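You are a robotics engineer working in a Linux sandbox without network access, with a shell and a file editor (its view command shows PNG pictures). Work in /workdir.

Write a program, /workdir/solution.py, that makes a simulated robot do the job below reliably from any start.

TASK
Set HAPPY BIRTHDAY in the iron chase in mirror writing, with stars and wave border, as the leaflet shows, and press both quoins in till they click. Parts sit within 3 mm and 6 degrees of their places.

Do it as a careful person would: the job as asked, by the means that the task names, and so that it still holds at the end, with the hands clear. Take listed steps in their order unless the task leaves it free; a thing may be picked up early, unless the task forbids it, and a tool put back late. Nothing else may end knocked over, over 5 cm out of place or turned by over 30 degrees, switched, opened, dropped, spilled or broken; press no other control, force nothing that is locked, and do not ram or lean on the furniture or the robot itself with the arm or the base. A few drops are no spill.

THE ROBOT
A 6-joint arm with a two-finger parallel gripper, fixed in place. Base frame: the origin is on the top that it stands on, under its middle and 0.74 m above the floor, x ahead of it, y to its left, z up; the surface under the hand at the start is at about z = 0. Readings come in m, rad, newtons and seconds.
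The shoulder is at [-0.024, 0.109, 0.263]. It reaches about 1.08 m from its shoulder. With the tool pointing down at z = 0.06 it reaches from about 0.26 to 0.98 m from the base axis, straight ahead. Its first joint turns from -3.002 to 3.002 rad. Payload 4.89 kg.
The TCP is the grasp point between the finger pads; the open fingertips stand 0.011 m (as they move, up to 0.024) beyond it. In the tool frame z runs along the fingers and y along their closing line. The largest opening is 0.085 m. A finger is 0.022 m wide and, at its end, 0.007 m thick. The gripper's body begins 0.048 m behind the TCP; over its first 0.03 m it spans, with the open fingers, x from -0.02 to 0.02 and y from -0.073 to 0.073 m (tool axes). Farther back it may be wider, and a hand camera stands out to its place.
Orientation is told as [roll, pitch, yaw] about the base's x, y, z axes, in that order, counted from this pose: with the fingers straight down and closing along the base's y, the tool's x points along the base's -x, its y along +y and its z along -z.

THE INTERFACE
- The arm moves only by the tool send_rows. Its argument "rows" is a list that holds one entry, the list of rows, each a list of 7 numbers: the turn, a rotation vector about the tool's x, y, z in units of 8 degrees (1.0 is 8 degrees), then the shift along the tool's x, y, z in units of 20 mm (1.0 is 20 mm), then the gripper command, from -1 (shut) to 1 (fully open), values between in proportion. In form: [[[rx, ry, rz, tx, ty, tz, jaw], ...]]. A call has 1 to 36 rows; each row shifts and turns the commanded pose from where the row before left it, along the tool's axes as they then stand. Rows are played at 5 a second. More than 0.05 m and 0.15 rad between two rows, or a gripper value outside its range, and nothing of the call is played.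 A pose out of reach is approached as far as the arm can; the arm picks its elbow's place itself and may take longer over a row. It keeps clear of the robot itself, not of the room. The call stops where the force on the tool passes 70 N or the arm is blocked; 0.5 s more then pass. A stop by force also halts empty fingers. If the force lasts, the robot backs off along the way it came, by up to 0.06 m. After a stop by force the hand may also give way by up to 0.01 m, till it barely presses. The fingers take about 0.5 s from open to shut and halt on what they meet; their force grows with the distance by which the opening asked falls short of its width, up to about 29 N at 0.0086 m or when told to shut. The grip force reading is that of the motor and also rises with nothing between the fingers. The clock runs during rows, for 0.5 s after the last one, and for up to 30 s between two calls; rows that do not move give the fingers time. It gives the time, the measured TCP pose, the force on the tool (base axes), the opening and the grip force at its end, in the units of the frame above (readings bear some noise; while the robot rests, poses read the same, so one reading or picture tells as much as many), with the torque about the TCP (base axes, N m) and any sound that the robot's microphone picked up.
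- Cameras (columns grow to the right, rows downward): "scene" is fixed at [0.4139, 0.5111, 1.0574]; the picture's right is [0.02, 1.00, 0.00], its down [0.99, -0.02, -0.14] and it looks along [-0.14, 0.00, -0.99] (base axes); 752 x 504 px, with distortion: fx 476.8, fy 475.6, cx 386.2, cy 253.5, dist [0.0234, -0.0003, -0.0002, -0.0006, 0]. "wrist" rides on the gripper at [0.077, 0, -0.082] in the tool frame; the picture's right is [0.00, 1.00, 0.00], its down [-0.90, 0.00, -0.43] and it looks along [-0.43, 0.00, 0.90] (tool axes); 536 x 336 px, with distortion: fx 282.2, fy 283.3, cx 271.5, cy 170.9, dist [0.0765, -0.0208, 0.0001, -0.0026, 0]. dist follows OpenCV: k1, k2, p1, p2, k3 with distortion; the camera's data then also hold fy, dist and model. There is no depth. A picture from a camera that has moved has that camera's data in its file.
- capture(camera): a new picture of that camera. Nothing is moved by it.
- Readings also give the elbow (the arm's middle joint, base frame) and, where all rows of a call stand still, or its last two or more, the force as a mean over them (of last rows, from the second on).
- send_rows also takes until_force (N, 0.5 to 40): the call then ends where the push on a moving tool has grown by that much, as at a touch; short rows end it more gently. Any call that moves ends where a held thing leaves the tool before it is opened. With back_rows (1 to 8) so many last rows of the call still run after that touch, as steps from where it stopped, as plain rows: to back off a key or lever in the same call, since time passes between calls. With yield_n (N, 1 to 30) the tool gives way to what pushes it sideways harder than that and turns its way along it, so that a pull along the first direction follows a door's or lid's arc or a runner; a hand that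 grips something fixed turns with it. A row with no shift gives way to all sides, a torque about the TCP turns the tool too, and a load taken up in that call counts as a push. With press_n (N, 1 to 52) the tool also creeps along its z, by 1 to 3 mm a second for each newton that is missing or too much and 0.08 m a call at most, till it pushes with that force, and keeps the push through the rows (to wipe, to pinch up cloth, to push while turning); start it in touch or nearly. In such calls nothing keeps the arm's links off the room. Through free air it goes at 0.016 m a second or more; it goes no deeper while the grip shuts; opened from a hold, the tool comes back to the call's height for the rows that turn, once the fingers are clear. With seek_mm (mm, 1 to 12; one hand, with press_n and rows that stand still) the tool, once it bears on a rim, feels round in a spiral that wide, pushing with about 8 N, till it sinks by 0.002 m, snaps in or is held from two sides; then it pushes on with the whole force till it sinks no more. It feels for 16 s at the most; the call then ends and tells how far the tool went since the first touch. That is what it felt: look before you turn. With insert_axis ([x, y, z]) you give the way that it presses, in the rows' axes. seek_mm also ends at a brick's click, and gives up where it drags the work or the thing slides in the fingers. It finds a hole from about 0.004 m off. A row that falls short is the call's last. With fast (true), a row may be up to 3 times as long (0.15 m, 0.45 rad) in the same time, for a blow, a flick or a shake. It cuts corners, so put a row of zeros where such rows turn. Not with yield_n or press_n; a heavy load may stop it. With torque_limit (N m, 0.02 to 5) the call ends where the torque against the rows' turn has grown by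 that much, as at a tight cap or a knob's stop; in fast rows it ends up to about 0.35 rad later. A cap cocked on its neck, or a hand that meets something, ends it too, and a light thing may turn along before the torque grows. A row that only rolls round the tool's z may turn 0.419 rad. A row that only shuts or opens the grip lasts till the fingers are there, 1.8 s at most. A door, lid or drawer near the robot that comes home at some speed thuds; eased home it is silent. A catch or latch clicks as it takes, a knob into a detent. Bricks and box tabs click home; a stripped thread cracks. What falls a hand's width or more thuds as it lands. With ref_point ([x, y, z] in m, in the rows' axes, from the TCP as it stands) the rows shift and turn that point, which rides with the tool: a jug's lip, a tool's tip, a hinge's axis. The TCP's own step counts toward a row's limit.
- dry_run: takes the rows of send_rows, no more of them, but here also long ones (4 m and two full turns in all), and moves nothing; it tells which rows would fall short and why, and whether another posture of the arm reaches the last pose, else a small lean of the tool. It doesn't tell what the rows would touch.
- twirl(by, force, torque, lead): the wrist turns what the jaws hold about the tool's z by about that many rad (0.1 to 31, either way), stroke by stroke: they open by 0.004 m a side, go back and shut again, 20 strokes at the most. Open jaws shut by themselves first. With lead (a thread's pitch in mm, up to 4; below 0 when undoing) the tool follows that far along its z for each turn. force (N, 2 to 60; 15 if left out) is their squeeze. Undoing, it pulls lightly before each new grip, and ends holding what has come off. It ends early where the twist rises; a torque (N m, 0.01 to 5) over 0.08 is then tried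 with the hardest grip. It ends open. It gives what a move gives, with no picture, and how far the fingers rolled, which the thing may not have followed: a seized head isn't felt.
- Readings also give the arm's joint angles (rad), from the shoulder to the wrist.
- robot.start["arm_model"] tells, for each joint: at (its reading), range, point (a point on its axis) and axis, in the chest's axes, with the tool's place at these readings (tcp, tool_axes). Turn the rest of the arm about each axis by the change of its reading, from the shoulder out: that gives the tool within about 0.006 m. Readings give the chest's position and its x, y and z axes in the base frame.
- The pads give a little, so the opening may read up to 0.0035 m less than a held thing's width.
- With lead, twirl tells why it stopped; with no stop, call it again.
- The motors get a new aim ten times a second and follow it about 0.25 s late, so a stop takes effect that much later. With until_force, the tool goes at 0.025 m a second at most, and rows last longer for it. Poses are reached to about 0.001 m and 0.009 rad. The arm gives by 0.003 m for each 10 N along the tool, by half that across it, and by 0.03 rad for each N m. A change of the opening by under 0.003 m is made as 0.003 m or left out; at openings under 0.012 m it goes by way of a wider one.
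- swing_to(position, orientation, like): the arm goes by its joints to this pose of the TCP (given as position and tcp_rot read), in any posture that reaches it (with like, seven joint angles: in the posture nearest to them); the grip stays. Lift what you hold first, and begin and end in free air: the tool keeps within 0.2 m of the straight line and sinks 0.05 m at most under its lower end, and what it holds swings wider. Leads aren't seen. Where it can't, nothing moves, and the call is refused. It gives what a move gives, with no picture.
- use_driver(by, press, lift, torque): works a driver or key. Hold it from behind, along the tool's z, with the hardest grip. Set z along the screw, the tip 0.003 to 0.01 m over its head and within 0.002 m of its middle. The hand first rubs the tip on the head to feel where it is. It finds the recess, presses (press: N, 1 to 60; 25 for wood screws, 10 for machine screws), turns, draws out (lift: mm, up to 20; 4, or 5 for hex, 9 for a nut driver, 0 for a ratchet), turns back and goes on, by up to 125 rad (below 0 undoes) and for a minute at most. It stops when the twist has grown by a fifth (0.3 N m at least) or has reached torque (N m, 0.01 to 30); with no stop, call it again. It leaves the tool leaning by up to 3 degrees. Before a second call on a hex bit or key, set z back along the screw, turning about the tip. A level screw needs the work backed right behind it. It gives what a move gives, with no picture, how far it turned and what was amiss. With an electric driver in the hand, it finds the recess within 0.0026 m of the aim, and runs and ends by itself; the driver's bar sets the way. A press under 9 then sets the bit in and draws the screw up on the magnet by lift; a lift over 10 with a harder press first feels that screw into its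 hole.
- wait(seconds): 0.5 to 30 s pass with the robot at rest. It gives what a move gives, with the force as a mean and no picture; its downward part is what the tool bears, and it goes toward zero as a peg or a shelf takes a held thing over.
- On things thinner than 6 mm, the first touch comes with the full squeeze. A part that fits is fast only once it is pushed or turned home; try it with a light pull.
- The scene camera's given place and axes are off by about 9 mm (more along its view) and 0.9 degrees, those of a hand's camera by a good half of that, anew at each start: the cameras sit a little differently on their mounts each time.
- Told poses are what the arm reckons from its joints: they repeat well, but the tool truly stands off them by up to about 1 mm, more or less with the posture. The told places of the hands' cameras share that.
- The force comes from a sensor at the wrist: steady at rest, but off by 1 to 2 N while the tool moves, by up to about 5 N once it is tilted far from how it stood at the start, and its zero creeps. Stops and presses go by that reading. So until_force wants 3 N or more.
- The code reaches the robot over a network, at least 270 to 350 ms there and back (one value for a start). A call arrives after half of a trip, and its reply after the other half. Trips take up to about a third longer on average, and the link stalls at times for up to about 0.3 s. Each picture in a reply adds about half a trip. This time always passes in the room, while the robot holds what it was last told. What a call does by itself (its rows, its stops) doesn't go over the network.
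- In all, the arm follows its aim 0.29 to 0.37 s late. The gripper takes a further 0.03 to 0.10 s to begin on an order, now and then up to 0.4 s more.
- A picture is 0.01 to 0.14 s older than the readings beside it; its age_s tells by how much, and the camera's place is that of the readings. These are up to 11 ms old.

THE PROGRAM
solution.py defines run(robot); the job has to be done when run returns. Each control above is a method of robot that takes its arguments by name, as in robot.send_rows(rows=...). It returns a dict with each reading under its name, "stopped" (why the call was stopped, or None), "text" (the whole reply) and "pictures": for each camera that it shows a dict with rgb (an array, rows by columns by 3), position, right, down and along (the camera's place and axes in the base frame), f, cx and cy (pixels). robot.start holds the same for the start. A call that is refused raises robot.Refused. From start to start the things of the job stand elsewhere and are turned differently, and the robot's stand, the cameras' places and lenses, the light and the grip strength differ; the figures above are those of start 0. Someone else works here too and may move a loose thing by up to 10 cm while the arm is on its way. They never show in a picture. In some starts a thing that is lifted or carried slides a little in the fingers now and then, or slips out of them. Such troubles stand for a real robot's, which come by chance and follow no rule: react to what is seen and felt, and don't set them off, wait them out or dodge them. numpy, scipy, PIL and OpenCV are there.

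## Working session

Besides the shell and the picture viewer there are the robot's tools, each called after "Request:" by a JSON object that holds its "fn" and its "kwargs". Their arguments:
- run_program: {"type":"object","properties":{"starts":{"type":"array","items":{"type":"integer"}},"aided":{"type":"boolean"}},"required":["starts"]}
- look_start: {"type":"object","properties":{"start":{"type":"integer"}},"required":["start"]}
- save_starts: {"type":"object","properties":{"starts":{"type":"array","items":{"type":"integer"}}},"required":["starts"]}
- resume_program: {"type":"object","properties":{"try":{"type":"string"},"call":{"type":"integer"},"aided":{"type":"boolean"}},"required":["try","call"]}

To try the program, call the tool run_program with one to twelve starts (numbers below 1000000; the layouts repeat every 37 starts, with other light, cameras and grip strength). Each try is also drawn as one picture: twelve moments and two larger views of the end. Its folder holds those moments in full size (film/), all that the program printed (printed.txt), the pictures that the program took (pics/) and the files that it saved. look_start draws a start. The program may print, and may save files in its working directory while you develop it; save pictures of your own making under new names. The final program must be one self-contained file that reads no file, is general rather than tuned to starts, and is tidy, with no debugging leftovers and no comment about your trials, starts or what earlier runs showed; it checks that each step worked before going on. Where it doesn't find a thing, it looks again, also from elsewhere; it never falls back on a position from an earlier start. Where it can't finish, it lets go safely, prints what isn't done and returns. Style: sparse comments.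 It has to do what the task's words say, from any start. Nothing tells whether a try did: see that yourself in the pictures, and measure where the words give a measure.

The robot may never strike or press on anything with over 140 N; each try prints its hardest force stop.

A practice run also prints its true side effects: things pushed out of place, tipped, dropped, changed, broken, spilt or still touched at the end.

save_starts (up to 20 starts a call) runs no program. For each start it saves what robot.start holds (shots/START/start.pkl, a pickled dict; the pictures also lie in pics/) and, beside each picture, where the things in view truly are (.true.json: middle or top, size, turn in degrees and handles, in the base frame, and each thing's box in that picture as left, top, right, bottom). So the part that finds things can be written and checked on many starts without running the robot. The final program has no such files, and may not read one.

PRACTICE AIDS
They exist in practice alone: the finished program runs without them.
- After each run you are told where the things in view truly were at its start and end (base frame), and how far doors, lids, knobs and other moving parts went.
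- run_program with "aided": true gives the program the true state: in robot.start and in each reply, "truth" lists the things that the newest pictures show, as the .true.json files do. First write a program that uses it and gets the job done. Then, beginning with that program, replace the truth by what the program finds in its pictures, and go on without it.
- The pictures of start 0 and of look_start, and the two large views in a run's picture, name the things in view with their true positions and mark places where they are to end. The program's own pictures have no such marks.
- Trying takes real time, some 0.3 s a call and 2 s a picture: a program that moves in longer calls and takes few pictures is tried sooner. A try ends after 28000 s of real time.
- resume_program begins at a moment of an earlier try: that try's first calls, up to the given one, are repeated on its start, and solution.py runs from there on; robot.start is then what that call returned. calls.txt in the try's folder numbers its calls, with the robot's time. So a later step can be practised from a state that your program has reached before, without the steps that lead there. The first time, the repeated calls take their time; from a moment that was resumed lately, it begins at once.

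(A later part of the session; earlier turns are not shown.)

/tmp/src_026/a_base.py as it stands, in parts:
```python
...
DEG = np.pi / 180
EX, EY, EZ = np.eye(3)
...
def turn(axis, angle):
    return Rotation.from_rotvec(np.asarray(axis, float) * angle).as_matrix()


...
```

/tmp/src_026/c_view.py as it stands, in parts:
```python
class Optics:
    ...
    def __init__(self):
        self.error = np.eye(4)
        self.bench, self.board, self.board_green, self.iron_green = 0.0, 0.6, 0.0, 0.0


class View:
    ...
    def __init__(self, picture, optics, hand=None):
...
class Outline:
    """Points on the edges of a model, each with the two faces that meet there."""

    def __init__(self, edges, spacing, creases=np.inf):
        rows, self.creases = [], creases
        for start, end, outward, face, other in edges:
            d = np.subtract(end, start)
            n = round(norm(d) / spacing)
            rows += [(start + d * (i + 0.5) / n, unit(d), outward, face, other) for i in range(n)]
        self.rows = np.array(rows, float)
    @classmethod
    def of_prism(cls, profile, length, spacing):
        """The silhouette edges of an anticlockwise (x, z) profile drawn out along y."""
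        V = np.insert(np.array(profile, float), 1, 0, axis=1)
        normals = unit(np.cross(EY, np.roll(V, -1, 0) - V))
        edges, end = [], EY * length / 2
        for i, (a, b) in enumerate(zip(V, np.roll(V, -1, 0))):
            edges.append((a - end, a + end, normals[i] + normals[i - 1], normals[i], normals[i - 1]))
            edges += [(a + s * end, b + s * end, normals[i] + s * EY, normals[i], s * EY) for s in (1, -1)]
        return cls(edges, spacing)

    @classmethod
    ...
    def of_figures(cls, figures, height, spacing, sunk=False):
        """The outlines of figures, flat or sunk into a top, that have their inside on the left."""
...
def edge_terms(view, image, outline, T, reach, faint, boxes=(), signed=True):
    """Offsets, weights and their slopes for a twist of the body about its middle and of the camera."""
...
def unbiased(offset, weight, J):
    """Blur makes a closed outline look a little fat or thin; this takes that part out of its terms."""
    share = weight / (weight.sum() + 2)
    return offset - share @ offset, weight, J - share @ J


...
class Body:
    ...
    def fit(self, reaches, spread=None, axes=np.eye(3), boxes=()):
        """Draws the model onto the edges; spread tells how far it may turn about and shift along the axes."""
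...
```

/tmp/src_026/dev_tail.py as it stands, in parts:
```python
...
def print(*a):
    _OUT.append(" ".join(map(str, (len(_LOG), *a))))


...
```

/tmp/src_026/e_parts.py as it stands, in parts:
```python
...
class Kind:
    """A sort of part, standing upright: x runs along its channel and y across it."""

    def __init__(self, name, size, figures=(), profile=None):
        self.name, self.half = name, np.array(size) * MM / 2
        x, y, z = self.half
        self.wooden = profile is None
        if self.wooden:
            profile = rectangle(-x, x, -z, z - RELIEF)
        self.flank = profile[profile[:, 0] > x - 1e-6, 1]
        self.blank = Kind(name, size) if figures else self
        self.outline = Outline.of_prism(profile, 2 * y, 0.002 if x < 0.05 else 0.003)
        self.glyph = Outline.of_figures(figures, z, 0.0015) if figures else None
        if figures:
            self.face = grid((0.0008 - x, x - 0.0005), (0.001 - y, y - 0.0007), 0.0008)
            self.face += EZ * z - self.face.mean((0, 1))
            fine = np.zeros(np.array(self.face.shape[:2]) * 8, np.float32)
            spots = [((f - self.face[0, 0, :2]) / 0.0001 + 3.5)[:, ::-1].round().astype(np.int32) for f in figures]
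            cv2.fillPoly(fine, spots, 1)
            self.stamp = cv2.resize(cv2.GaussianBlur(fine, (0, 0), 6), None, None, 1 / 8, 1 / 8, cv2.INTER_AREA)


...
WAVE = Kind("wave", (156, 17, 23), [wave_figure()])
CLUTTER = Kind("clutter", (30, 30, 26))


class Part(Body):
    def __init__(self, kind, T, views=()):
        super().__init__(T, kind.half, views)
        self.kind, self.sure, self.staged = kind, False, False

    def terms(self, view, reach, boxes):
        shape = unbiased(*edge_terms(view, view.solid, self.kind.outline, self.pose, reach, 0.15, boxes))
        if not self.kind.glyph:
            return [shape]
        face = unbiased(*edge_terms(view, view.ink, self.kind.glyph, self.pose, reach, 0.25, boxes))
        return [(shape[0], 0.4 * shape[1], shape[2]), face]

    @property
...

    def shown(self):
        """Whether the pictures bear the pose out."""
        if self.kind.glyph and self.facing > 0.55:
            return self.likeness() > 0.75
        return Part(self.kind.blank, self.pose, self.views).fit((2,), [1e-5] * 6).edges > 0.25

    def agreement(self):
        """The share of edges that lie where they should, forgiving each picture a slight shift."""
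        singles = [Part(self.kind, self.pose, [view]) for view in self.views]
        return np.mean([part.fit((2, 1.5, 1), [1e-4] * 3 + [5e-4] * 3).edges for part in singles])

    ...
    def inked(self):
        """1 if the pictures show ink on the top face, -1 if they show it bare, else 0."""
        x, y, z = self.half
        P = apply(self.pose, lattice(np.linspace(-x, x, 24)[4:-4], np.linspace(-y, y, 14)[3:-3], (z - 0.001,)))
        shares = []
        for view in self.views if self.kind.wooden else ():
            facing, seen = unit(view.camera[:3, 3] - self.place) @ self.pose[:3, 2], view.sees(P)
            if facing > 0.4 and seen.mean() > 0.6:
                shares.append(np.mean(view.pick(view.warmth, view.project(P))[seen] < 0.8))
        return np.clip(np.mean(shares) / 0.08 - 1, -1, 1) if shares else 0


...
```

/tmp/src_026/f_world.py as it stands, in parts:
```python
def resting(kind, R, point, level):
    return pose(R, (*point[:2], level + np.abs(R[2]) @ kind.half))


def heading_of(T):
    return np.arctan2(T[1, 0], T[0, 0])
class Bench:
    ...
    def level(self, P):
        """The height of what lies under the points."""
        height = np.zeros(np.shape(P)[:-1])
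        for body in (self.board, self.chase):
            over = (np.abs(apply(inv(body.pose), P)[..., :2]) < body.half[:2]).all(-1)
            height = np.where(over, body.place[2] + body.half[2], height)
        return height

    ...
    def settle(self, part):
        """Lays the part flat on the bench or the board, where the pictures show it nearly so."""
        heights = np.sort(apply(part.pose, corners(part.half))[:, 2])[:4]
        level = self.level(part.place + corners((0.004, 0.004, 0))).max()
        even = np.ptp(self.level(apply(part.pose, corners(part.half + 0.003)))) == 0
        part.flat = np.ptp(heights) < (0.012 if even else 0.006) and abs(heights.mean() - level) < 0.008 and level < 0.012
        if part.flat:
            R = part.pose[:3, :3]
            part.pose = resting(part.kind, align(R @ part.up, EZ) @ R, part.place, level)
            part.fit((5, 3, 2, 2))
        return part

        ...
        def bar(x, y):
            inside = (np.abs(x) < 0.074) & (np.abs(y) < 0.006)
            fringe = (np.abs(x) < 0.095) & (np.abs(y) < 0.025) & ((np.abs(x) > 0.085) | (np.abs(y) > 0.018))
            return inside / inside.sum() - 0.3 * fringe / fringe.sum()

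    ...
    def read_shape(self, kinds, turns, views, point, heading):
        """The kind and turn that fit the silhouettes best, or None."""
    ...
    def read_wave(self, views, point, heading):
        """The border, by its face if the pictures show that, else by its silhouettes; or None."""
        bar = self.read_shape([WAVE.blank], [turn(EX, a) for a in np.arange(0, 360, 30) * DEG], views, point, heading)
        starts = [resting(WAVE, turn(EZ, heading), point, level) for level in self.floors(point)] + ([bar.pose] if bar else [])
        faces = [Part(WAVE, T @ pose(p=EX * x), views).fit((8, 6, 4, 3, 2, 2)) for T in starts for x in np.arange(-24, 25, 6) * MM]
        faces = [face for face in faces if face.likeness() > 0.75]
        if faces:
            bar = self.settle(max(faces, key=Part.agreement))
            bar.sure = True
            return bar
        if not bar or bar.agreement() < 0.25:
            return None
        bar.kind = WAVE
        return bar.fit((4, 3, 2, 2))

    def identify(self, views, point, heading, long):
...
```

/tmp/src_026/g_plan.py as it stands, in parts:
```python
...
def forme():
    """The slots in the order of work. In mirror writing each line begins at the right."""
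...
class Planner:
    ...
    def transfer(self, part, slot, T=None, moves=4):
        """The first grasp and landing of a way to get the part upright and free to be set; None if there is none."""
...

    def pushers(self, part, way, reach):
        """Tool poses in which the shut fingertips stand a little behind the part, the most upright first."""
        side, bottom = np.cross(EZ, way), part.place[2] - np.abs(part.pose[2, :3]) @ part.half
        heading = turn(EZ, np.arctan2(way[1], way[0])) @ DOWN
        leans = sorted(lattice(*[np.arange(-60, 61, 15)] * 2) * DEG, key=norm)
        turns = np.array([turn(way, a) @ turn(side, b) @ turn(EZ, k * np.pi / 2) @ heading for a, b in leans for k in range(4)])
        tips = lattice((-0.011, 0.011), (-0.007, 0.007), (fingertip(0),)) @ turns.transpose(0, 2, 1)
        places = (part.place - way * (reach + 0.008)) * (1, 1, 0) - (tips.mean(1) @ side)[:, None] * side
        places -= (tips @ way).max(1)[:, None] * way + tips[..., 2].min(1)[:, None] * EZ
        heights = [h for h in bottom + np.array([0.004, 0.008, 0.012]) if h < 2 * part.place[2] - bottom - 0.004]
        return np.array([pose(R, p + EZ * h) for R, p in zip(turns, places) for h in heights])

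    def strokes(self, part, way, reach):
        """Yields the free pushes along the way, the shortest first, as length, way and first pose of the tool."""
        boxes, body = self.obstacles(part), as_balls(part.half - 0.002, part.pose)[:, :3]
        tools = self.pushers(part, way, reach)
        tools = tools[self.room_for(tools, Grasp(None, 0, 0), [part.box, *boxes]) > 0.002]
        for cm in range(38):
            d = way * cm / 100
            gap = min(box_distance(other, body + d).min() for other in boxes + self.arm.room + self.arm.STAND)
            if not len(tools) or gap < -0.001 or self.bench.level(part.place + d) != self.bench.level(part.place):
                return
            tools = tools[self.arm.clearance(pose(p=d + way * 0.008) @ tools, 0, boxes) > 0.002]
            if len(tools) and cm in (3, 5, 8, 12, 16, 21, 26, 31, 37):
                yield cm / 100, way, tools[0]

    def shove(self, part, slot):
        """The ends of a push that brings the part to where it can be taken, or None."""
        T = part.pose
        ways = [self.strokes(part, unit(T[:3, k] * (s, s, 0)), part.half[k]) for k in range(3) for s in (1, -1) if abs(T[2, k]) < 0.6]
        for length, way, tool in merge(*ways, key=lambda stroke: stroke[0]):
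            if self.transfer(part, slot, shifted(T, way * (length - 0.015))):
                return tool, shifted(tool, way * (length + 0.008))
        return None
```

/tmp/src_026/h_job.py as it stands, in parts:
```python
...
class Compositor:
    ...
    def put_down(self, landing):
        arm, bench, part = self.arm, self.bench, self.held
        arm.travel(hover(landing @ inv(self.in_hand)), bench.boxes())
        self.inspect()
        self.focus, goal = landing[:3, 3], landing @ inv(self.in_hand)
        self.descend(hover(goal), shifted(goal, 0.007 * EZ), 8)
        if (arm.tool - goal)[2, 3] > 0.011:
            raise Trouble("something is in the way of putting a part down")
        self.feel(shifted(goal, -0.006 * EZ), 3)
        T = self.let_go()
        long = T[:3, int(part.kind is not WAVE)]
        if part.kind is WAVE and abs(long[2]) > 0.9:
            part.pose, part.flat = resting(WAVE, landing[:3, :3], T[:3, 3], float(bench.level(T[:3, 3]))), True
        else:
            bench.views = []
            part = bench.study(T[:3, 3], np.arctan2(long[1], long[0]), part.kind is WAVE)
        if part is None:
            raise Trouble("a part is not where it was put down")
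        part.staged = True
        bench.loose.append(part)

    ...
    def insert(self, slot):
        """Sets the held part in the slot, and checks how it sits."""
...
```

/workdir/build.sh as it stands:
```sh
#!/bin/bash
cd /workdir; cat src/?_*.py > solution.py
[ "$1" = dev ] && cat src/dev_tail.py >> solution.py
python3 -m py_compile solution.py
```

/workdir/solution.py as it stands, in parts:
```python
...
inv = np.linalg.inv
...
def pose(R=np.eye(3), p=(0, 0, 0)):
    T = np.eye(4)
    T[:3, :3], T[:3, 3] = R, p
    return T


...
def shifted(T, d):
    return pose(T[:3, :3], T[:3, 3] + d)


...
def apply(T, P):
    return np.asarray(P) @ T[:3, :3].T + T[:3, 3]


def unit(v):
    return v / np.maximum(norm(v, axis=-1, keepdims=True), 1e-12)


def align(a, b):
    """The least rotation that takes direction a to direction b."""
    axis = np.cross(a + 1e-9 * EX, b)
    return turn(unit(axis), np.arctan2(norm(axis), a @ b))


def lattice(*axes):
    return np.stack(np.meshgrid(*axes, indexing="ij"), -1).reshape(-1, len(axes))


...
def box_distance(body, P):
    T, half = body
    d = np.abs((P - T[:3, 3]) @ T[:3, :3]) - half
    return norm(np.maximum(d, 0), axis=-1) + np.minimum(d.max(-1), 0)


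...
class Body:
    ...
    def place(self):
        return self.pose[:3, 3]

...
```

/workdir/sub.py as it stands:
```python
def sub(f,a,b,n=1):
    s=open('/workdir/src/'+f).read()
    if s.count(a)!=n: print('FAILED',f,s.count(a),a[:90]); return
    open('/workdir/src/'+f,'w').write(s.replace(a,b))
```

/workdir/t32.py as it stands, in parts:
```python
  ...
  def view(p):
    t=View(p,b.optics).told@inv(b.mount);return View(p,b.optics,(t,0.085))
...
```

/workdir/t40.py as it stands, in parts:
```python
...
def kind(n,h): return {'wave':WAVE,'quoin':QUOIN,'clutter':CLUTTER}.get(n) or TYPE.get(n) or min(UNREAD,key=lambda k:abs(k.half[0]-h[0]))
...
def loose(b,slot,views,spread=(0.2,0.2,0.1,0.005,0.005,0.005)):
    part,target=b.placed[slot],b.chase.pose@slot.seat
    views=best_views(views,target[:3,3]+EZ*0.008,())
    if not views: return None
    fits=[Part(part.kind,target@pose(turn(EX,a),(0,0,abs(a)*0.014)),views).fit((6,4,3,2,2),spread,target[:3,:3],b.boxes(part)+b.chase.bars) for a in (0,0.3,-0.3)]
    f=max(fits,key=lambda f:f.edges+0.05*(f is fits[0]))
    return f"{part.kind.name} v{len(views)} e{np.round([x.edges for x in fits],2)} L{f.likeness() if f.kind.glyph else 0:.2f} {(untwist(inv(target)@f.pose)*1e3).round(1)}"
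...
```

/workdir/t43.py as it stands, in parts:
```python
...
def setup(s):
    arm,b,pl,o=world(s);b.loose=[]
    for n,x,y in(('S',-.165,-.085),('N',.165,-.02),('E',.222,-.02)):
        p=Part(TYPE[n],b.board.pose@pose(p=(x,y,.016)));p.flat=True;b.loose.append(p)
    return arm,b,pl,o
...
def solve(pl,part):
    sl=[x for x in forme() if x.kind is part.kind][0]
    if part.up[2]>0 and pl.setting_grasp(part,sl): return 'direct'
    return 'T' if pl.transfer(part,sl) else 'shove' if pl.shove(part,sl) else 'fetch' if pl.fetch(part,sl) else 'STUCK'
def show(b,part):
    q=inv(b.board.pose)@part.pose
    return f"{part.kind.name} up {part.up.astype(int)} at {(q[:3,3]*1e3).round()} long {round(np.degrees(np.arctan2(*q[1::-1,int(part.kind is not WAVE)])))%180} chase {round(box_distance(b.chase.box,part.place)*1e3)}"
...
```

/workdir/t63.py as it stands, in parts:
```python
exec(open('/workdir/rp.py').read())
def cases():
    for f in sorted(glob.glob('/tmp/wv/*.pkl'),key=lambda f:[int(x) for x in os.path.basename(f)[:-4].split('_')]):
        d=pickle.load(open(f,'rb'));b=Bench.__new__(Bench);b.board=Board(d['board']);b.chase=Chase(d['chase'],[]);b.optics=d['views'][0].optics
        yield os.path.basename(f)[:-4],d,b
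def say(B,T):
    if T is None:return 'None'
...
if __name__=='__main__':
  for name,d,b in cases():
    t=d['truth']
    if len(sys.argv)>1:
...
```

```bash
cd /workdir && export OMP_NUM_THREADS=1 && cat > /tmp/e4.py <<'EOF'
import sys
sys.path.insert(0, '/workdir')
from sub import sub
sub('c_view.py', '''    def of_prism(cls, profile, length, spacing):
        """The silhouette edges of an anticlockwise (x, z) profile drawn out along y."""''', '''    def of_prism(cls, profile, length, spacing, creases=np.inf):
        """The edges of an anticlockwise (x, z) profile drawn out along y."""''')
sub('c_view.py', '''for s in (1, -1)]
        return cls(edges, spacing)
''', '''for s in (1, -1)]
        return cls(edges, spacing, creases)
''')
sub('c_view.py', '''    """Points on the edges of a model, each with the two faces that meet there."""''', '''    """Points on a model's edges; those inside the silhouette count where both faces show more squarely than creases."""''')
sub('e_parts.py', '''    def __init__(self, name, size, figures=(), profile=None):''', '''    def __init__(self, name, size, figures=(), profile=None, creased=False):''')
sub('e_parts.py', '''        self.glyph = Outline.of_figures(figures, z, 0.0015) if figures else None
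''', '''        self.creases = Outline.of_prism(profile, 2 * y, 0.003, 0.15) if creased else None
        self.glyph = Outline.of_figures(figures, z, 0.0015) if figures else None
''')
sub('e_parts.py', '''CLUTTER = Kind(''', '''BAR = Kind("wave", (156, 17, 23), creased=True)
CLUTTER = Kind(''')
sub('e_parts.py', '''        if not self.kind.glyph:
            return [shape]
        face = unbiased(*edge_terms(view, view.ink, self.kind.glyph, self.pose, reach, 0.25, boxes))
        return [(shape[0], 0.4 * shape[1], shape[2]), face]
''', '''        if self.kind.glyph:
            detail = unbiased(*edge_terms(view, view.ink, self.kind.glyph, self.pose, reach, 0.25, boxes))
        elif self.kind.creases:
            detail = edge_terms(view, view.light, self.kind.creases, self.pose, reach, 0.08, boxes, signed=False)
        else:
            return [shape]
        return [(shape[0], 0.4 * shape[1], shape[2]), detail]
''')
sub('f_world.py', '''self.read_shape([WAVE.blank], [turn''', '''self.read_shape([BAR], [turn''')
sub('f_world.py', '''        bar.kind = WAVE
        return bar.fit((4, 3, 2, 2))
''', '''        bar.kind = WAVE
        return bar
''')
EOF
python3 /tmp/e4.py; time python3 t63.py new | cut -c1-110
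```

```text
026_302_51_1 old    59 (-180.8  159.9  3.3) new    88 (-172.0  152.9 35.1) | truth None
026_302_53_1 old   -98 (-171.9  159.7 18.0) new    90 (-179.9  160.7  8.5) flat | truth None
026_302_55_2 old   115 (-176.8  159.4 10.5) new    90 (-179.6  161.4  8.5) flat | truth None
026_302_57_3 old   -70 (-177.5  157.7 11.0) new    90 (-179.5  161.0  8.5) sure flat | truth None
026_302_59_4 old   115 (-176.7  159.2 10.7) new    14 (-175.4  159.9 15.7) sure | truth None
026_302_61_5 old  -121 (-178.8  158.1  8.4) new    90 (-177.5  161.0  8.5) sure flat | truth None
026_302_220_1 old None new   164 (-183.6  151.2 17.7) | truth None
026_302_222_1 old    75 (-180.9  161.5  5.3) new    90 (-180.7  160.4  8.5) flat | truth None
026_302_224_2 old   -75 (-179.9  157.8  4.1) new   -90 (-180.8  158.4  8.5) flat | truth None
026_302_226_3 old    84 (-180.3  160.7  8.5) new    90 (-180.6  160.6  8.5) sure flat | truth None
026_302_228_4 old  -180 (-182.0  159.6 11.5) new    90 (-180.6  160.6  8.5) sure flat | truth None
026_302_230_5 old  -116 (-179.9  158.8  9.1) new    90 (-180.8  160.5  8.5) sure flat | truth None
026_302_393_2 old   -90 (-334.7  161.8  8.5) new    90 (-335.3  162.2  8.5) flat | truth None
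026_302_395_1 old   -90 (-334.6  161.5  8.5) new   -86 (-336.8  159.9  7.3) | truth None
026_302_397_2 old    90 (-335.3  163.4  8.5) new    90 (-335.5  162.3  8.5) flat | truth None
026_302_399_3 old    90 (-335.2  163.0  8.5) new    90 (-335.4  162.5  8.5) sure flat | truth None
026_302_412_1 old   130 (-237.4    4.0 11.1) new None | truth None
026_302_414_2 old    90 (-239.3    1.6 17.5) new   162 (-235.3    6.5 11.0) | truth None
026_302_416_3 old    90 (-239.6    1.9 17.5) new    90 (-239.6    1.9 17.5) sure flat | truth None
026_302_440_1 old   -90 (-229.1    1.0 17.5) new None | truth None
026_302_442_2 old    90 (-237.1    2.9 17.5) new   -90 (-234.8    1.2 17.5) flat | truth None
026_321_44_1 old    90 (  20.0  165.0  8.5) new   -90 (  19.5  162.3  8.5) flat | truth None
026_321_46_1 old   -87 (  21.4  163.3  8.2) new    85 (  17.9  165.2  8.1) | truth None
026_321_48_2 old    90 (  19.6  165.3  8.5) new    90 (  19.1  164.7  8.5) flat | truth None
026_321_50_3 old    90 (  19.7  163.6  8.5) new    90 (  19.3  164.5  8.5) sure flat | truth None
026_321_365_2 old    90 ( 140.2  159.5  8.5) new   -94 ( 139.2  158.7 15.2) | truth None
026_321_367_1 old    72 ( 136.5  160.3  8.8) new    90 ( 139.2  159.8  8.5) flat | truth None
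026_321_369_2 old  -106 ( 140.5  158.4  7.6) new    90 ( 139.1  160.0  8.5) flat | truth None
026_321_371_3 old  -126 ( 139.0  157.4  7.8) new    90 ( 139.1  160.2  8.5) sure flat | truth None
026_321_373_4 old    90 ( 139.4  160.7  8.5) new    90 ( 139.2  160.2  8.5) sure flat | truth None
026_321_386_2 old   -90 ( 174.2  156.9  8.5) new    56 ( 173.9  162.4 10.2) | truth None
026_321_388_1 old   108 ( 173.0  158.9  6.9) new    90 ( 173.9  159.1  8.5) flat | truth None
026_321_390_2 old   123 ( 174.2  158.0  6.8) new    90 ( 173.9  159.4  8.5) flat | truth None
026_321_392_3 old  -143 ( 173.8  156.6  9.4) new    90 ( 174.1  159.4  8.5) sure flat | truth None
026_321_394_4 old  -140 ( 173.5  157.1  8.6) new    90 ( 174.1  159.7  8.5) sure flat | truth None
026_321_420_2 old   -90 ( 174.0  157.0  8.5) new    55 ( 173.9  162.3 10.6) | truth None
026_321_422_1 old   110 ( 172.9  159.2  6.3) new    90 ( 174.1  159.3  8.5) flat | truth None
026_321_424_2 old   -64 ( 174.4  156.0  7.5) new    90 ( 174.1  159.5  8.5) flat | truth None
026_321_426_3 old  -130 ( 174.3  157.0  8.1) new    90 ( 174.2  159.5  8.5) sure flat | truth None
026_321_428_4 old  -137 ( 174.6  157.0  8.6) new    90 ( 174.2  159.6  8.5) flat | truth None
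026_321_430_5 old  -145 ( 173.4  157.0  8.9) new    90 ( 174.2  159.6  8.5) flat | truth None
026_321_439_2 old   -90 ( 174.2  157.1  8.5) new    55 ( 173.8  162.2 10.7) | truth None
026_321_441_1 old  -128 ( 177.7  156.7 11.0) new   -90 ( 173.9  157.0  8.5) flat | truth None
026_321_443_2 old   124 ( 173.8  157.8  6.5) new    90 ( 173.9  159.4  8.5) flat | truth None
026_321_445_3 old  -128 ( 173.9  156.9  8.0) new    90 ( 174.1  159.5  8.5) sure flat | truth None
026_321_447_4 old  -137 ( 173.8  156.9  8.4) new    90 ( 174.2  159.5  8.5) sure flat | truth None
026_321_449_5 old  -139 ( 173.3  157.0  8.7) new    90 ( 174.1  159.6  8.5) sure flat | truth None
026_321_458_2 old    90 ( 174.2  159.4  8.5) new    90 ( 173.6  159.3  8.5) flat | truth None
026_321_460_1 old   153 ( 173.0  159.1  6.2) new    90 ( 174.1  159.0  8.5) flat | truth None
026_321_462_2 old   123 ( 174.6  158.1  7.4) new    90 ( 173.9  159.3  8.5) flat | truth None
026_321_464_3 old  -129 ( 174.2  157.0  7.9) new    90 ( 174.0  159.6  8.5) flat | truth None
026_321_466_4 old  -140 ( 174.2  157.0  8.5) new    90 ( 174.1  159.6  8.5) flat | truth None
026_321_468_5 old    90 ( 174.0  160.3  8.5) new    15 ( 171.3  158.1 13.9) | truth None
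026_321_484_1 old   -90 (  29.3 -210.3  8.5) new    90 (  28.1 -209.1  8.5) flat | truth None
026_321_486_2 old    90 (  27.9 -209.2  8.5) new    90 (  27.9 -209.6  8.5) flat | truth None
026_321_488_3 old    90 (  27.4 -208.7  8.5) new    90 (  27.8 -209.3  8.5) sure flat | truth None
real	1m37.832s
user	1m37.327s
sys	0m0.449s
```

```bash
cd /workdir && export OMP_NUM_THREADS=1 && cat > t64.py <<'EOF'
exec(open('/workdir/t63.py').read().split("if __name__")[0])
for name,d,b in cases():
    if not any(k in name for k in sys.argv[1:]):continue
    for mode in (0,1):
        parts=[Part(BAR,resting(BAR,turn(EZ,d['heading'])@turn(EX,a*DEG),d['point'],float(b.level(d['point']))),d['views']) for a in range(0,360,30)]
        out=[]
        for p in parts:
            if mode: p.kind=WAVE.blank
            p.fit((8,7,6,4,3));p.kind=BAR
            if mode: p.fit((4,3))
            e=p.edges;b.settle(p.fit((3,2,2)));out.append(f"{say(b.board.pose,p.pose)[:5].strip()}{'F'*bool(p.flat)}:{e:.2f}/{p.agreement():.2f}/{p.inked():.0f}")
        print(name,mode,*out)
EOF
python3 t64.py 302_59_4 468_5 302_414 302_412 302_440 321_386 321_428
```

```text
026_302_59_4 0 14:0.28/0.44/1 0F:0.30/0.30/-0 -45:0.40/0.40/-1 -90F:0.50/0.49/-1 -90F:0.52/0.48/-1 -153:0.27/0.27/0 -165:0.26/0.45/0 -180F:0.31/0.25/0 124:0.38/0.38/0 90F:0.51/0.50/0 90F:0.54/0.48/0 19:0.27/0.42/1
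026_302_59_4 1 14:0.20/0.38/-1 -18:0.41/0.48/-1 -67:0.35/0.40/-1 -90F:0.53/0.53/-1 -90F:0.27/0.53/-1 -148:0.36/0.45/0 -166:0.19/0.38/0 -180F:0.44/0.29/0 109:0.37/0.44/0 90F:0.49/0.53/0 56:0.32/0.33/-1 32:0.37/0.45/-1
026_302_412_1 0 -9:0.43/0.41/-1 -19:0.60/0.53/-1 -19:0.59/0.54/-1 -111:0.44/0.53/0 -111:0.36/0.53/0 -112:0.33/0.54/0 172:0.40/0.41/0 161:0.59/0.53/0 161:0.59/0.53/0 69:0.56/0.54/0 69:0.59/0.53/0 68:0.57/0.50/0
026_302_412_1 1 15:0.39/0.27/-1 -19:0.37/0.40/-1 -51:0.37/0.32/-1 -56:0.34/0.32/-1 -103:0.33/0.36/0 -131:0.36/0.33/0 -157:0.31/0.29/0 133:0.22/0.29/0 129:0.37/0.32/0 125:0.36/0.34/0 83:0.58/0.60/0 63:0.34/0.31/-1
026_302_414_2 0 0F:0.36/0.17/-1 0F:0.37/0.26/-1 -48:0.27/0.22/-1 -98:0.12/0.30/-1 -180F:0.16/0.20/0 -180F:0.28/0.20/0 -180F:0.38/0.16/0 -180F:0.42/0.14/0 162:0.44/0.49/0 90F:0.39/0.23/0 54:0.33/0.30/-1 0F:0.26/0.20/-1
026_302_414_2 1 -9:0.26/0.25/-1 -28:0.18/0.27/-1 -43:0.28/0.24/-1 -90F:0.33/0.51/-1 -132:0.28/0.24/0 -145:0.32/0.33/0 -180F:0.28/0.16/0 169:0.24/0.42/0 -180F:0.27/0.28/0 90F:0.39/0.51/0 52:0.27/0.21/-1 44:0.27/0.20/-1
026_302_440_1 0 29:0.40/0.42/0 -20:0.62/0.56/1 -20:0.46/0.58/1 -45:0.38/0.34/1 -132:0.44/0.42/0 -136:0.40/0.39/0 -151:0.40/0.41/0 161:0.61/0.56/0 117:0.26/0.23/0 113:0.31/0.33/0 67:0.59/0.56/0 47:0.43/0.42/-1
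026_302_440_1 1 22:0.37/0.37/1 0F:0.25/0.55/1 -48:0.34/0.35/1 -75:0.40/0.39/0 -114:0.52/0.55/0 -150:0.34/0.42/0 -160:0.35/0.35/0 -180F:0.33/0.55/0 90F:0.24/0.50/0 72:0.58/0.59/0 66:0.57/0.55/0 31:0.29/0.41/-1
026_321_386_2 0 13:0.27/0.45/-1 -26:0.33/0.43/-1 -53:0.41/0.37/-1 -104:0.45/0.57/0 -112:0.39/0.45/0 -125:0.56/0.52/0 -168:0.26/0.33/0 152:0.55/0.50/0 118:0.37/0.38/0 90:0.50/0.61/0 78:0.67/0.58/0 56:0.50/0.52/1
026_321_386_2 1 -0F:0.37/0.37/-1 -29:0.52/0.45/-1 -39:0.43/0.41/-1 -90:0.53/0.61/0 -105:0.67/0.64/0 -117:0.41/0.49/0 180F:0.41/0.36/0 151:0.52/0.44/0 131:0.28/0.35/0 90:0.53/0.61/0 74:0.45/0.56/0 62:0.33/0.45/0
026_321_428_4 0 16:0.41/0.41/1 18:0.31/0.34/-1 90F:0.57/0.56/0 90F:0.61/0.55/0 90F:0.34/0.55/0 180F:0.38/0.29/0 -164:0.46/0.41/0 -157:0.25/0.32/0 -90F:0.43/0.56/-1 -90F:0.62/0.56/-1 -59:0.28/0.26/-1 -0F:0.43/0.25/0
026_321_428_4 1 17:0.38/0.36/-1 38:0.30/0.32/-1 56:0.29/0.28/-1 90F:0.49/0.55/0 90F:0.28/0.55/0 152:0.33/0.35/0 -163:0.33/0.35/0 -142:0.30/0.33/0 -112:0.34/0.33/0 -90F:0.45/0.55/-1 -67:0.30/0.32/-1 -0F:0.27/0.25/0
026_321_468_5 0 15:0.39/0.46/1 19:0.30/0.37/-0 90F:0.54/0.57/0 90F:0.58/0.57/0 90F:0.37/0.55/0 162:0.30/0.34/0 -166:0.44/0.48/0 -153:0.28/0.30/0 -90F:0.35/0.57/-1 -90F:0.57/0.57/-1 -57:0.31/0.29/-1 -18:0.37/0.42/-1
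026_321_468_5 1 -0F:0.42/0.22/-0 39:0.25/0.30/-1 59:0.30/0.27/-1 90F:0.53/0.56/0 90F:0.37/0.56/0 161:0.31/0.40/0 -172:0.14/0.25/0 -141:0.24/0.30/0 -108:0.31/0.33/-1 -90F:0.53/0.57/-1 -62:0.28/0.34/-1 -19:0.30/0.39/-1
```

```bash
cd /workdir && export OMP_NUM_THREADS=1 && cat > /tmp/e5.py <<'EOF'
import sys
sys.path.insert(0, '/workdir')
from sub import sub
sub('e_parts.py', "        elif self.kind.creases:\n", "        elif self.kind.creases and reach < 5:\n")
sub('e_parts.py', '''        """1 if the pictures show ink on the top face, -1 if they show it bare, else 0."""''', '''        """-1 if the pictures show the top face bare, 1 if they show ink on a block's, else 0."""''')
sub('e_parts.py', "/ 0.08 - 1, -1, 1) if shares else 0", "/ 0.08 - 1, -1, int(self.kind is not BAR)) if shares else 0")
sub('h_job.py', "        if (arm.tool - goal)[2, 3] > 0.011:", "        if (arm.tool - goal)[2, 3] > (0.022 if self.grasp.askew else 0.011):")
EOF
python3 /tmp/e5.py; time python3 t63.py new | cut -c1-100 | awk '{$2="";$3="";print}' | sed 's/([^)]*) new//; s/| tru.*//'
```

```text
026_302_51_1    -81 (-183.0 156.5 10.7) 
026_302_53_1    168 (-172.6 160.5 19.3) 
026_302_55_2    112 (-178.1 159.5 9.8) 
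026_302_57_3    90 (-179.7 161.0 8.5) flat 
026_302_59_4    90 (-180.0 161.1 8.5) sure flat 
026_302_61_5    90 (-180.1 161.0 8.5) sure flat 
026_302_220_1   new 164 (-182.0 156.7 11.0) 
026_302_222_1    -97 (-180.7 159.2 6.6) 
026_302_224_2    -90 (-180.7 158.5 8.5) flat 
026_302_226_3    90 (-180.6 160.6 8.5) flat 
026_302_228_4    90 (-180.6 160.6 8.5) sure flat 
026_302_230_5    90 (-180.8 160.6 8.5) sure flat 
026_302_393_2    90 (-335.2 162.3 8.5) flat 
026_302_395_1    -86 (-336.7 159.9 7.2) 
026_302_397_2    -90 (-335.3 160.4 8.5) flat 
026_302_399_3    90 (-335.4 162.4 8.5) sure flat 
026_302_412_1    83 (-235.3 2.3 7.1) 
026_302_414_2    90 (-239.5 1.5 17.5) flat 
026_302_416_3    90 (-239.6 1.9 17.5) sure flat 
026_302_440_1    -180 (-228.0 0.3 20.5) flat 
026_302_442_2    0 (-238.8 -0.2 20.5) sure flat 
026_321_44_1    90 ( 19.5 164.3 8.5) flat 
026_321_46_1    90 ( 19.1 164.7 8.5) flat 
026_321_48_2    90 ( 19.1 164.8 8.5) flat 
026_321_50_3    90 ( 19.4 164.4 8.5) sure flat 
026_321_365_2    -90 ( 139.4 157.7 8.5) flat 
026_321_367_1    90 ( 139.4 159.8 8.5) flat 
026_321_369_2    90 ( 139.3 160.0 8.5) flat 
026_321_371_3    90 ( 139.2 159.9 8.5) sure flat 
026_321_373_4    90 ( 139.3 160.0 8.5) sure flat 
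026_321_386_2    -90 ( 173.0 157.1 6.8) 
026_321_388_1    90 ( 174.0 159.1 8.5) flat 
026_321_390_2    90 ( 174.0 159.4 8.5) flat 
026_321_392_3    90 ( 174.1 159.3 8.5) sure flat 
026_321_394_4    90 ( 174.1 159.5 8.5) sure flat 
026_321_420_2    -90 ( 172.8 157.0 6.8) 
026_321_422_1    -90 ( 174.2 157.3 8.5) flat 
026_321_424_2    90 ( 174.2 159.4 8.5) flat 
026_321_426_3    90 ( 174.2 159.4 8.5) sure flat 
026_321_428_4    90 ( 174.3 159.5 8.5) sure flat 
026_321_430_5    90 ( 174.2 159.5 8.5) sure flat 
026_321_439_2    90 ( 172.7 159.0 7.0) 
026_321_441_1    -90 ( 174.0 157.0 8.5) flat 
026_321_443_2    -90 ( 174.0 157.3 8.5) flat 
026_321_445_3    90 ( 174.1 159.3 8.5) sure flat 
026_321_447_4    90 ( 174.2 159.4 8.5) sure flat 
026_321_449_5    90 ( 174.1 159.5 8.5) sure flat 
026_321_458_2    -90 ( 172.9 157.2 7.0) 
026_321_460_1    -90 ( 174.2 157.0 8.5) flat 
026_321_462_2    -90 ( 173.9 157.4 8.5) flat 
026_321_464_3    90 ( 174.1 159.3 8.5) sure flat 
026_321_466_4    90 ( 174.2 159.5 8.5) sure flat 
026_321_468_5    90 ( 174.1 159.6 8.5) sure flat 
026_321_484_1    -90 ( 28.6 -211.0 8.5) flat 
026_321_486_2    90 ( 27.9 -209.6 8.5) flat 
026_321_488_3    90 ( 27.8 -209.3 8.5) sure flat 
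real	1m23.639s
user	1m23.238s
sys	0m0.381s
```

```bash
cd /workdir && export OMP_NUM_THREADS=1 && cat > /tmp/e6.py <<'EOF'
import sys
sys.path.insert(0, '/workdir')
from sub import sub
sub('g_plan.py', "    def pushers(self, part, way, reach):", "    def pushers(self, part, way):")
sub('g_plan.py', "        side, bottom = np.cross(EZ, way), part.place[2] - np.abs(part.pose[2, :3]) @ part.half\n",
 "        reach, drop = np.abs(np.array([way, EZ]) @ part.pose[:3, :3]) @ part.half\n        side, bottom = np.cross(EZ, way), part.place[2] - drop\n")
sub('g_plan.py', "        heights = [h for h in bottom + np.array([0.004, 0.008, 0.012]) if h < 2 * part.place[2] - bottom - 0.004]",
 "        heights = [bottom + h for h in (0.004, 0.008, 0.012) if h < 2 * drop - 0.004]")
sub('g_plan.py', "    def strokes(self, part, way, reach):", "    def strokes(self, part, way):")
sub('g_plan.py', "self.pushers(part, way, reach)", "self.pushers(part, way)")
sub('g_plan.py', '''        """The ends of a push that brings the part to where it can be taken, or None."""
        T = part.pose
        ways = [self.strokes(part, unit(T[:3, k] * (s, s, 0)), part.half[k]) for k in range(3) for s in (1, -1) if abs(T[2, k]) < 0.6]
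        for length, way, tool in merge(*ways, key=lambda stroke: stroke[0]):
            if self.transfer(part, slot, shifted(T, way * (length - 0.015))):
''', '''        """The ends of a push that leaves the part lying flat where it can be taken, or None."""
        R = part.pose[:3, :3]
        axes = np.argsort(-np.abs(R[2]).round(2), kind="stable")[1:]
        ways = [self.strokes(part, unit(R[:, k] * (s, s, 0))) for k in axes for s in (1, -1)]
        for length, way, tool in merge(*ways, key=lambda stroke: stroke[0]):
            if self.transfer(part, slot, part.laid(part.place + way * (length - 0.015), self.bench.level(part.place))):
''')
sub('e_parts.py', '''    def shown(self):''', '''    def laid(self, point, level):
        """The nearest pose in which the part lies flat on that level at the point."""
        R = self.pose[:3, :3]
        return resting(self.kind, align(R @ self.up, EZ) @ R, point, level)

    def shown(self):''')
sub('f_world.py', '''            R = part.pose[:3, :3]
            part.pose = resting(part.kind, align(R @ part.up, EZ) @ R, part.place, level)
''', '''            part.pose = part.laid(part.place, level)
''')
sub('f_world.py', '''def resting(kind, R, point, level):
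    return pose(R, (*point[:2], level + np.abs(R[2]) @ kind.half))


''', '')
sub('e_parts.py', '''class Part(Body):''', '''def resting(kind, R, point, level):
    return pose(R, (*point[:2], level + np.abs(R[2]) @ kind.half))


class Part(Body):''')
EOF
python3 /tmp/e6.py; cat > t65.py <<'EOF'
exec(open('/workdir/t43.py').read().split("if __name__=='__main__':\n  from")[0])
for s in (25,6,13):
  arm,b,pl,o=setup(s);B=b.board.pose
  def trial(part):
    b.loose+= [part];t0=time.time();how=solve(pl,part);extra=''
    sl=[x for x in forme() if x.kind is part.kind][0]
    if how=='shove':
        s_,e=pl.shove(part,sl);extra=f'z {(inv(B)@s_)[:3,2]} at {(inv(B)@s_)[:3,3]*1e3} way {(B[:3,:3].T@(e-s_)[:3,3]*1e3).round()}'
    print(s,show(b,part),how,round(time.time()-t0,1),extra,flush=True)
    b.loose.remove(part)
  for a in (40,50,130):
    R=turn(EX,a*DEG)
    for y in np.arange(-.17,-.14,.0005):
        T=resting(WAVE,B[:3,:3]@R,apply(B,(.25,y,0)),0)
        if box_distance(b.board.box,apply(T,lattice(*[np.linspace(-h,h,20) for h in WAVE.half]))).min()<.0005:break
    trial(Part(WAVE,T))
  trial(Part(WAVE,B@pose(turn(EX,np.pi/2),(.02,.161,.004))))
  trial(Part(WAVE,B@pose(turn(EX,np.pi/2),(-.18,.161,.004))))
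EOF
python3 t65.py; ./build.sh; python3 und.py solution.py
```

```text
25 wave up [0 0 1] at [ 250. -157.   10.] long 0 chase 156 direct 0.1 
25 wave up [0 1 0] at [ 250. -156.    9.] long 0 chase 155 shove 9.1 z [ 0.  0. -1.] at [ 250.    -122.727   31.717] way [  0. -38.   0.]
25 wave up [0 1 0] at [ 250. -153.    9.] long 0 chase 155 shove 7.8 z [ 0.  0. -1.] at [ 250.    -119.727   31.717] way [  0. -38.   0.]
25 wave up [0 1 0] at [ 20. 161.   4.] long 0 chase 113 shove 66.0 z [ 0.  0. -1.] at [-73.    161.     31.717] way [218.   0.   0.]
25 wave up [0 1 0] at [-180.  161.    4.] long 0 chase 137 T 8.8 
6 wave up [0 0 1] at [ 250. -157.   10.] long 0 chase 145 direct 0.0 
6 wave up [0 1 0] at [ 250. -156.    9.] long 0 chase 145 shove 3.7 z [ 0.  0. -1.] at [ 250.    -122.727   31.717] way [ -0. -38.   0.]
6 wave up [0 1 0] at [ 250. -153.    9.] long 0 chase 144 shove 4.2 z [ 0.  0. -1.] at [ 250.    -119.727   31.717] way [ -0. -38.   0.]
6 wave up [0 1 0] at [ 20. 161.   4.] long 0 chase 161 shove 29.4 z [ 0.     0.5   -0.866] at [-77.    148.892  23.972] way [168.   0.   0.]
6 wave up [0 1 0] at [-180.  161.    4.] long 0 chase 201 T 3.5 
13 wave up [0 0 1] at [ 250. -157.   10.] long 0 chase 172 direct 0.1 
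13 wave up [0 1 0] at [ 250. -156.    9.] long 0 chase 171 shove 7.8 z [ 0.  0. -1.] at [ 250.    -122.727   31.717] way [  0. -38.   0.]
13 wave up [0 1 0] at [ 250. -153.    9.] long 0 chase 171 shove 9.1 z [ 0.  0. -1.] at [ 250.    -119.727   31.717] way [  0. -38.   0.]
13 wave up [0 1 0] at [ 20. 161.   4.] long 0 chase 179 shove 73.0 z [-0.     0.259 -0.966] at [-77.    154.732  24.703] way [218.  -0.   0.]
13 wave up [0 1 0] at [-180.  161.    4.] long 0 chase 187 T 6.3 
undefined {}
unused {'run': 2052, 'lettering': 435, '_': 363}
```

```bash
cd /workdir && ./build.sh dev && cp -r src /tmp/src_027
```

```text
(no output)
```

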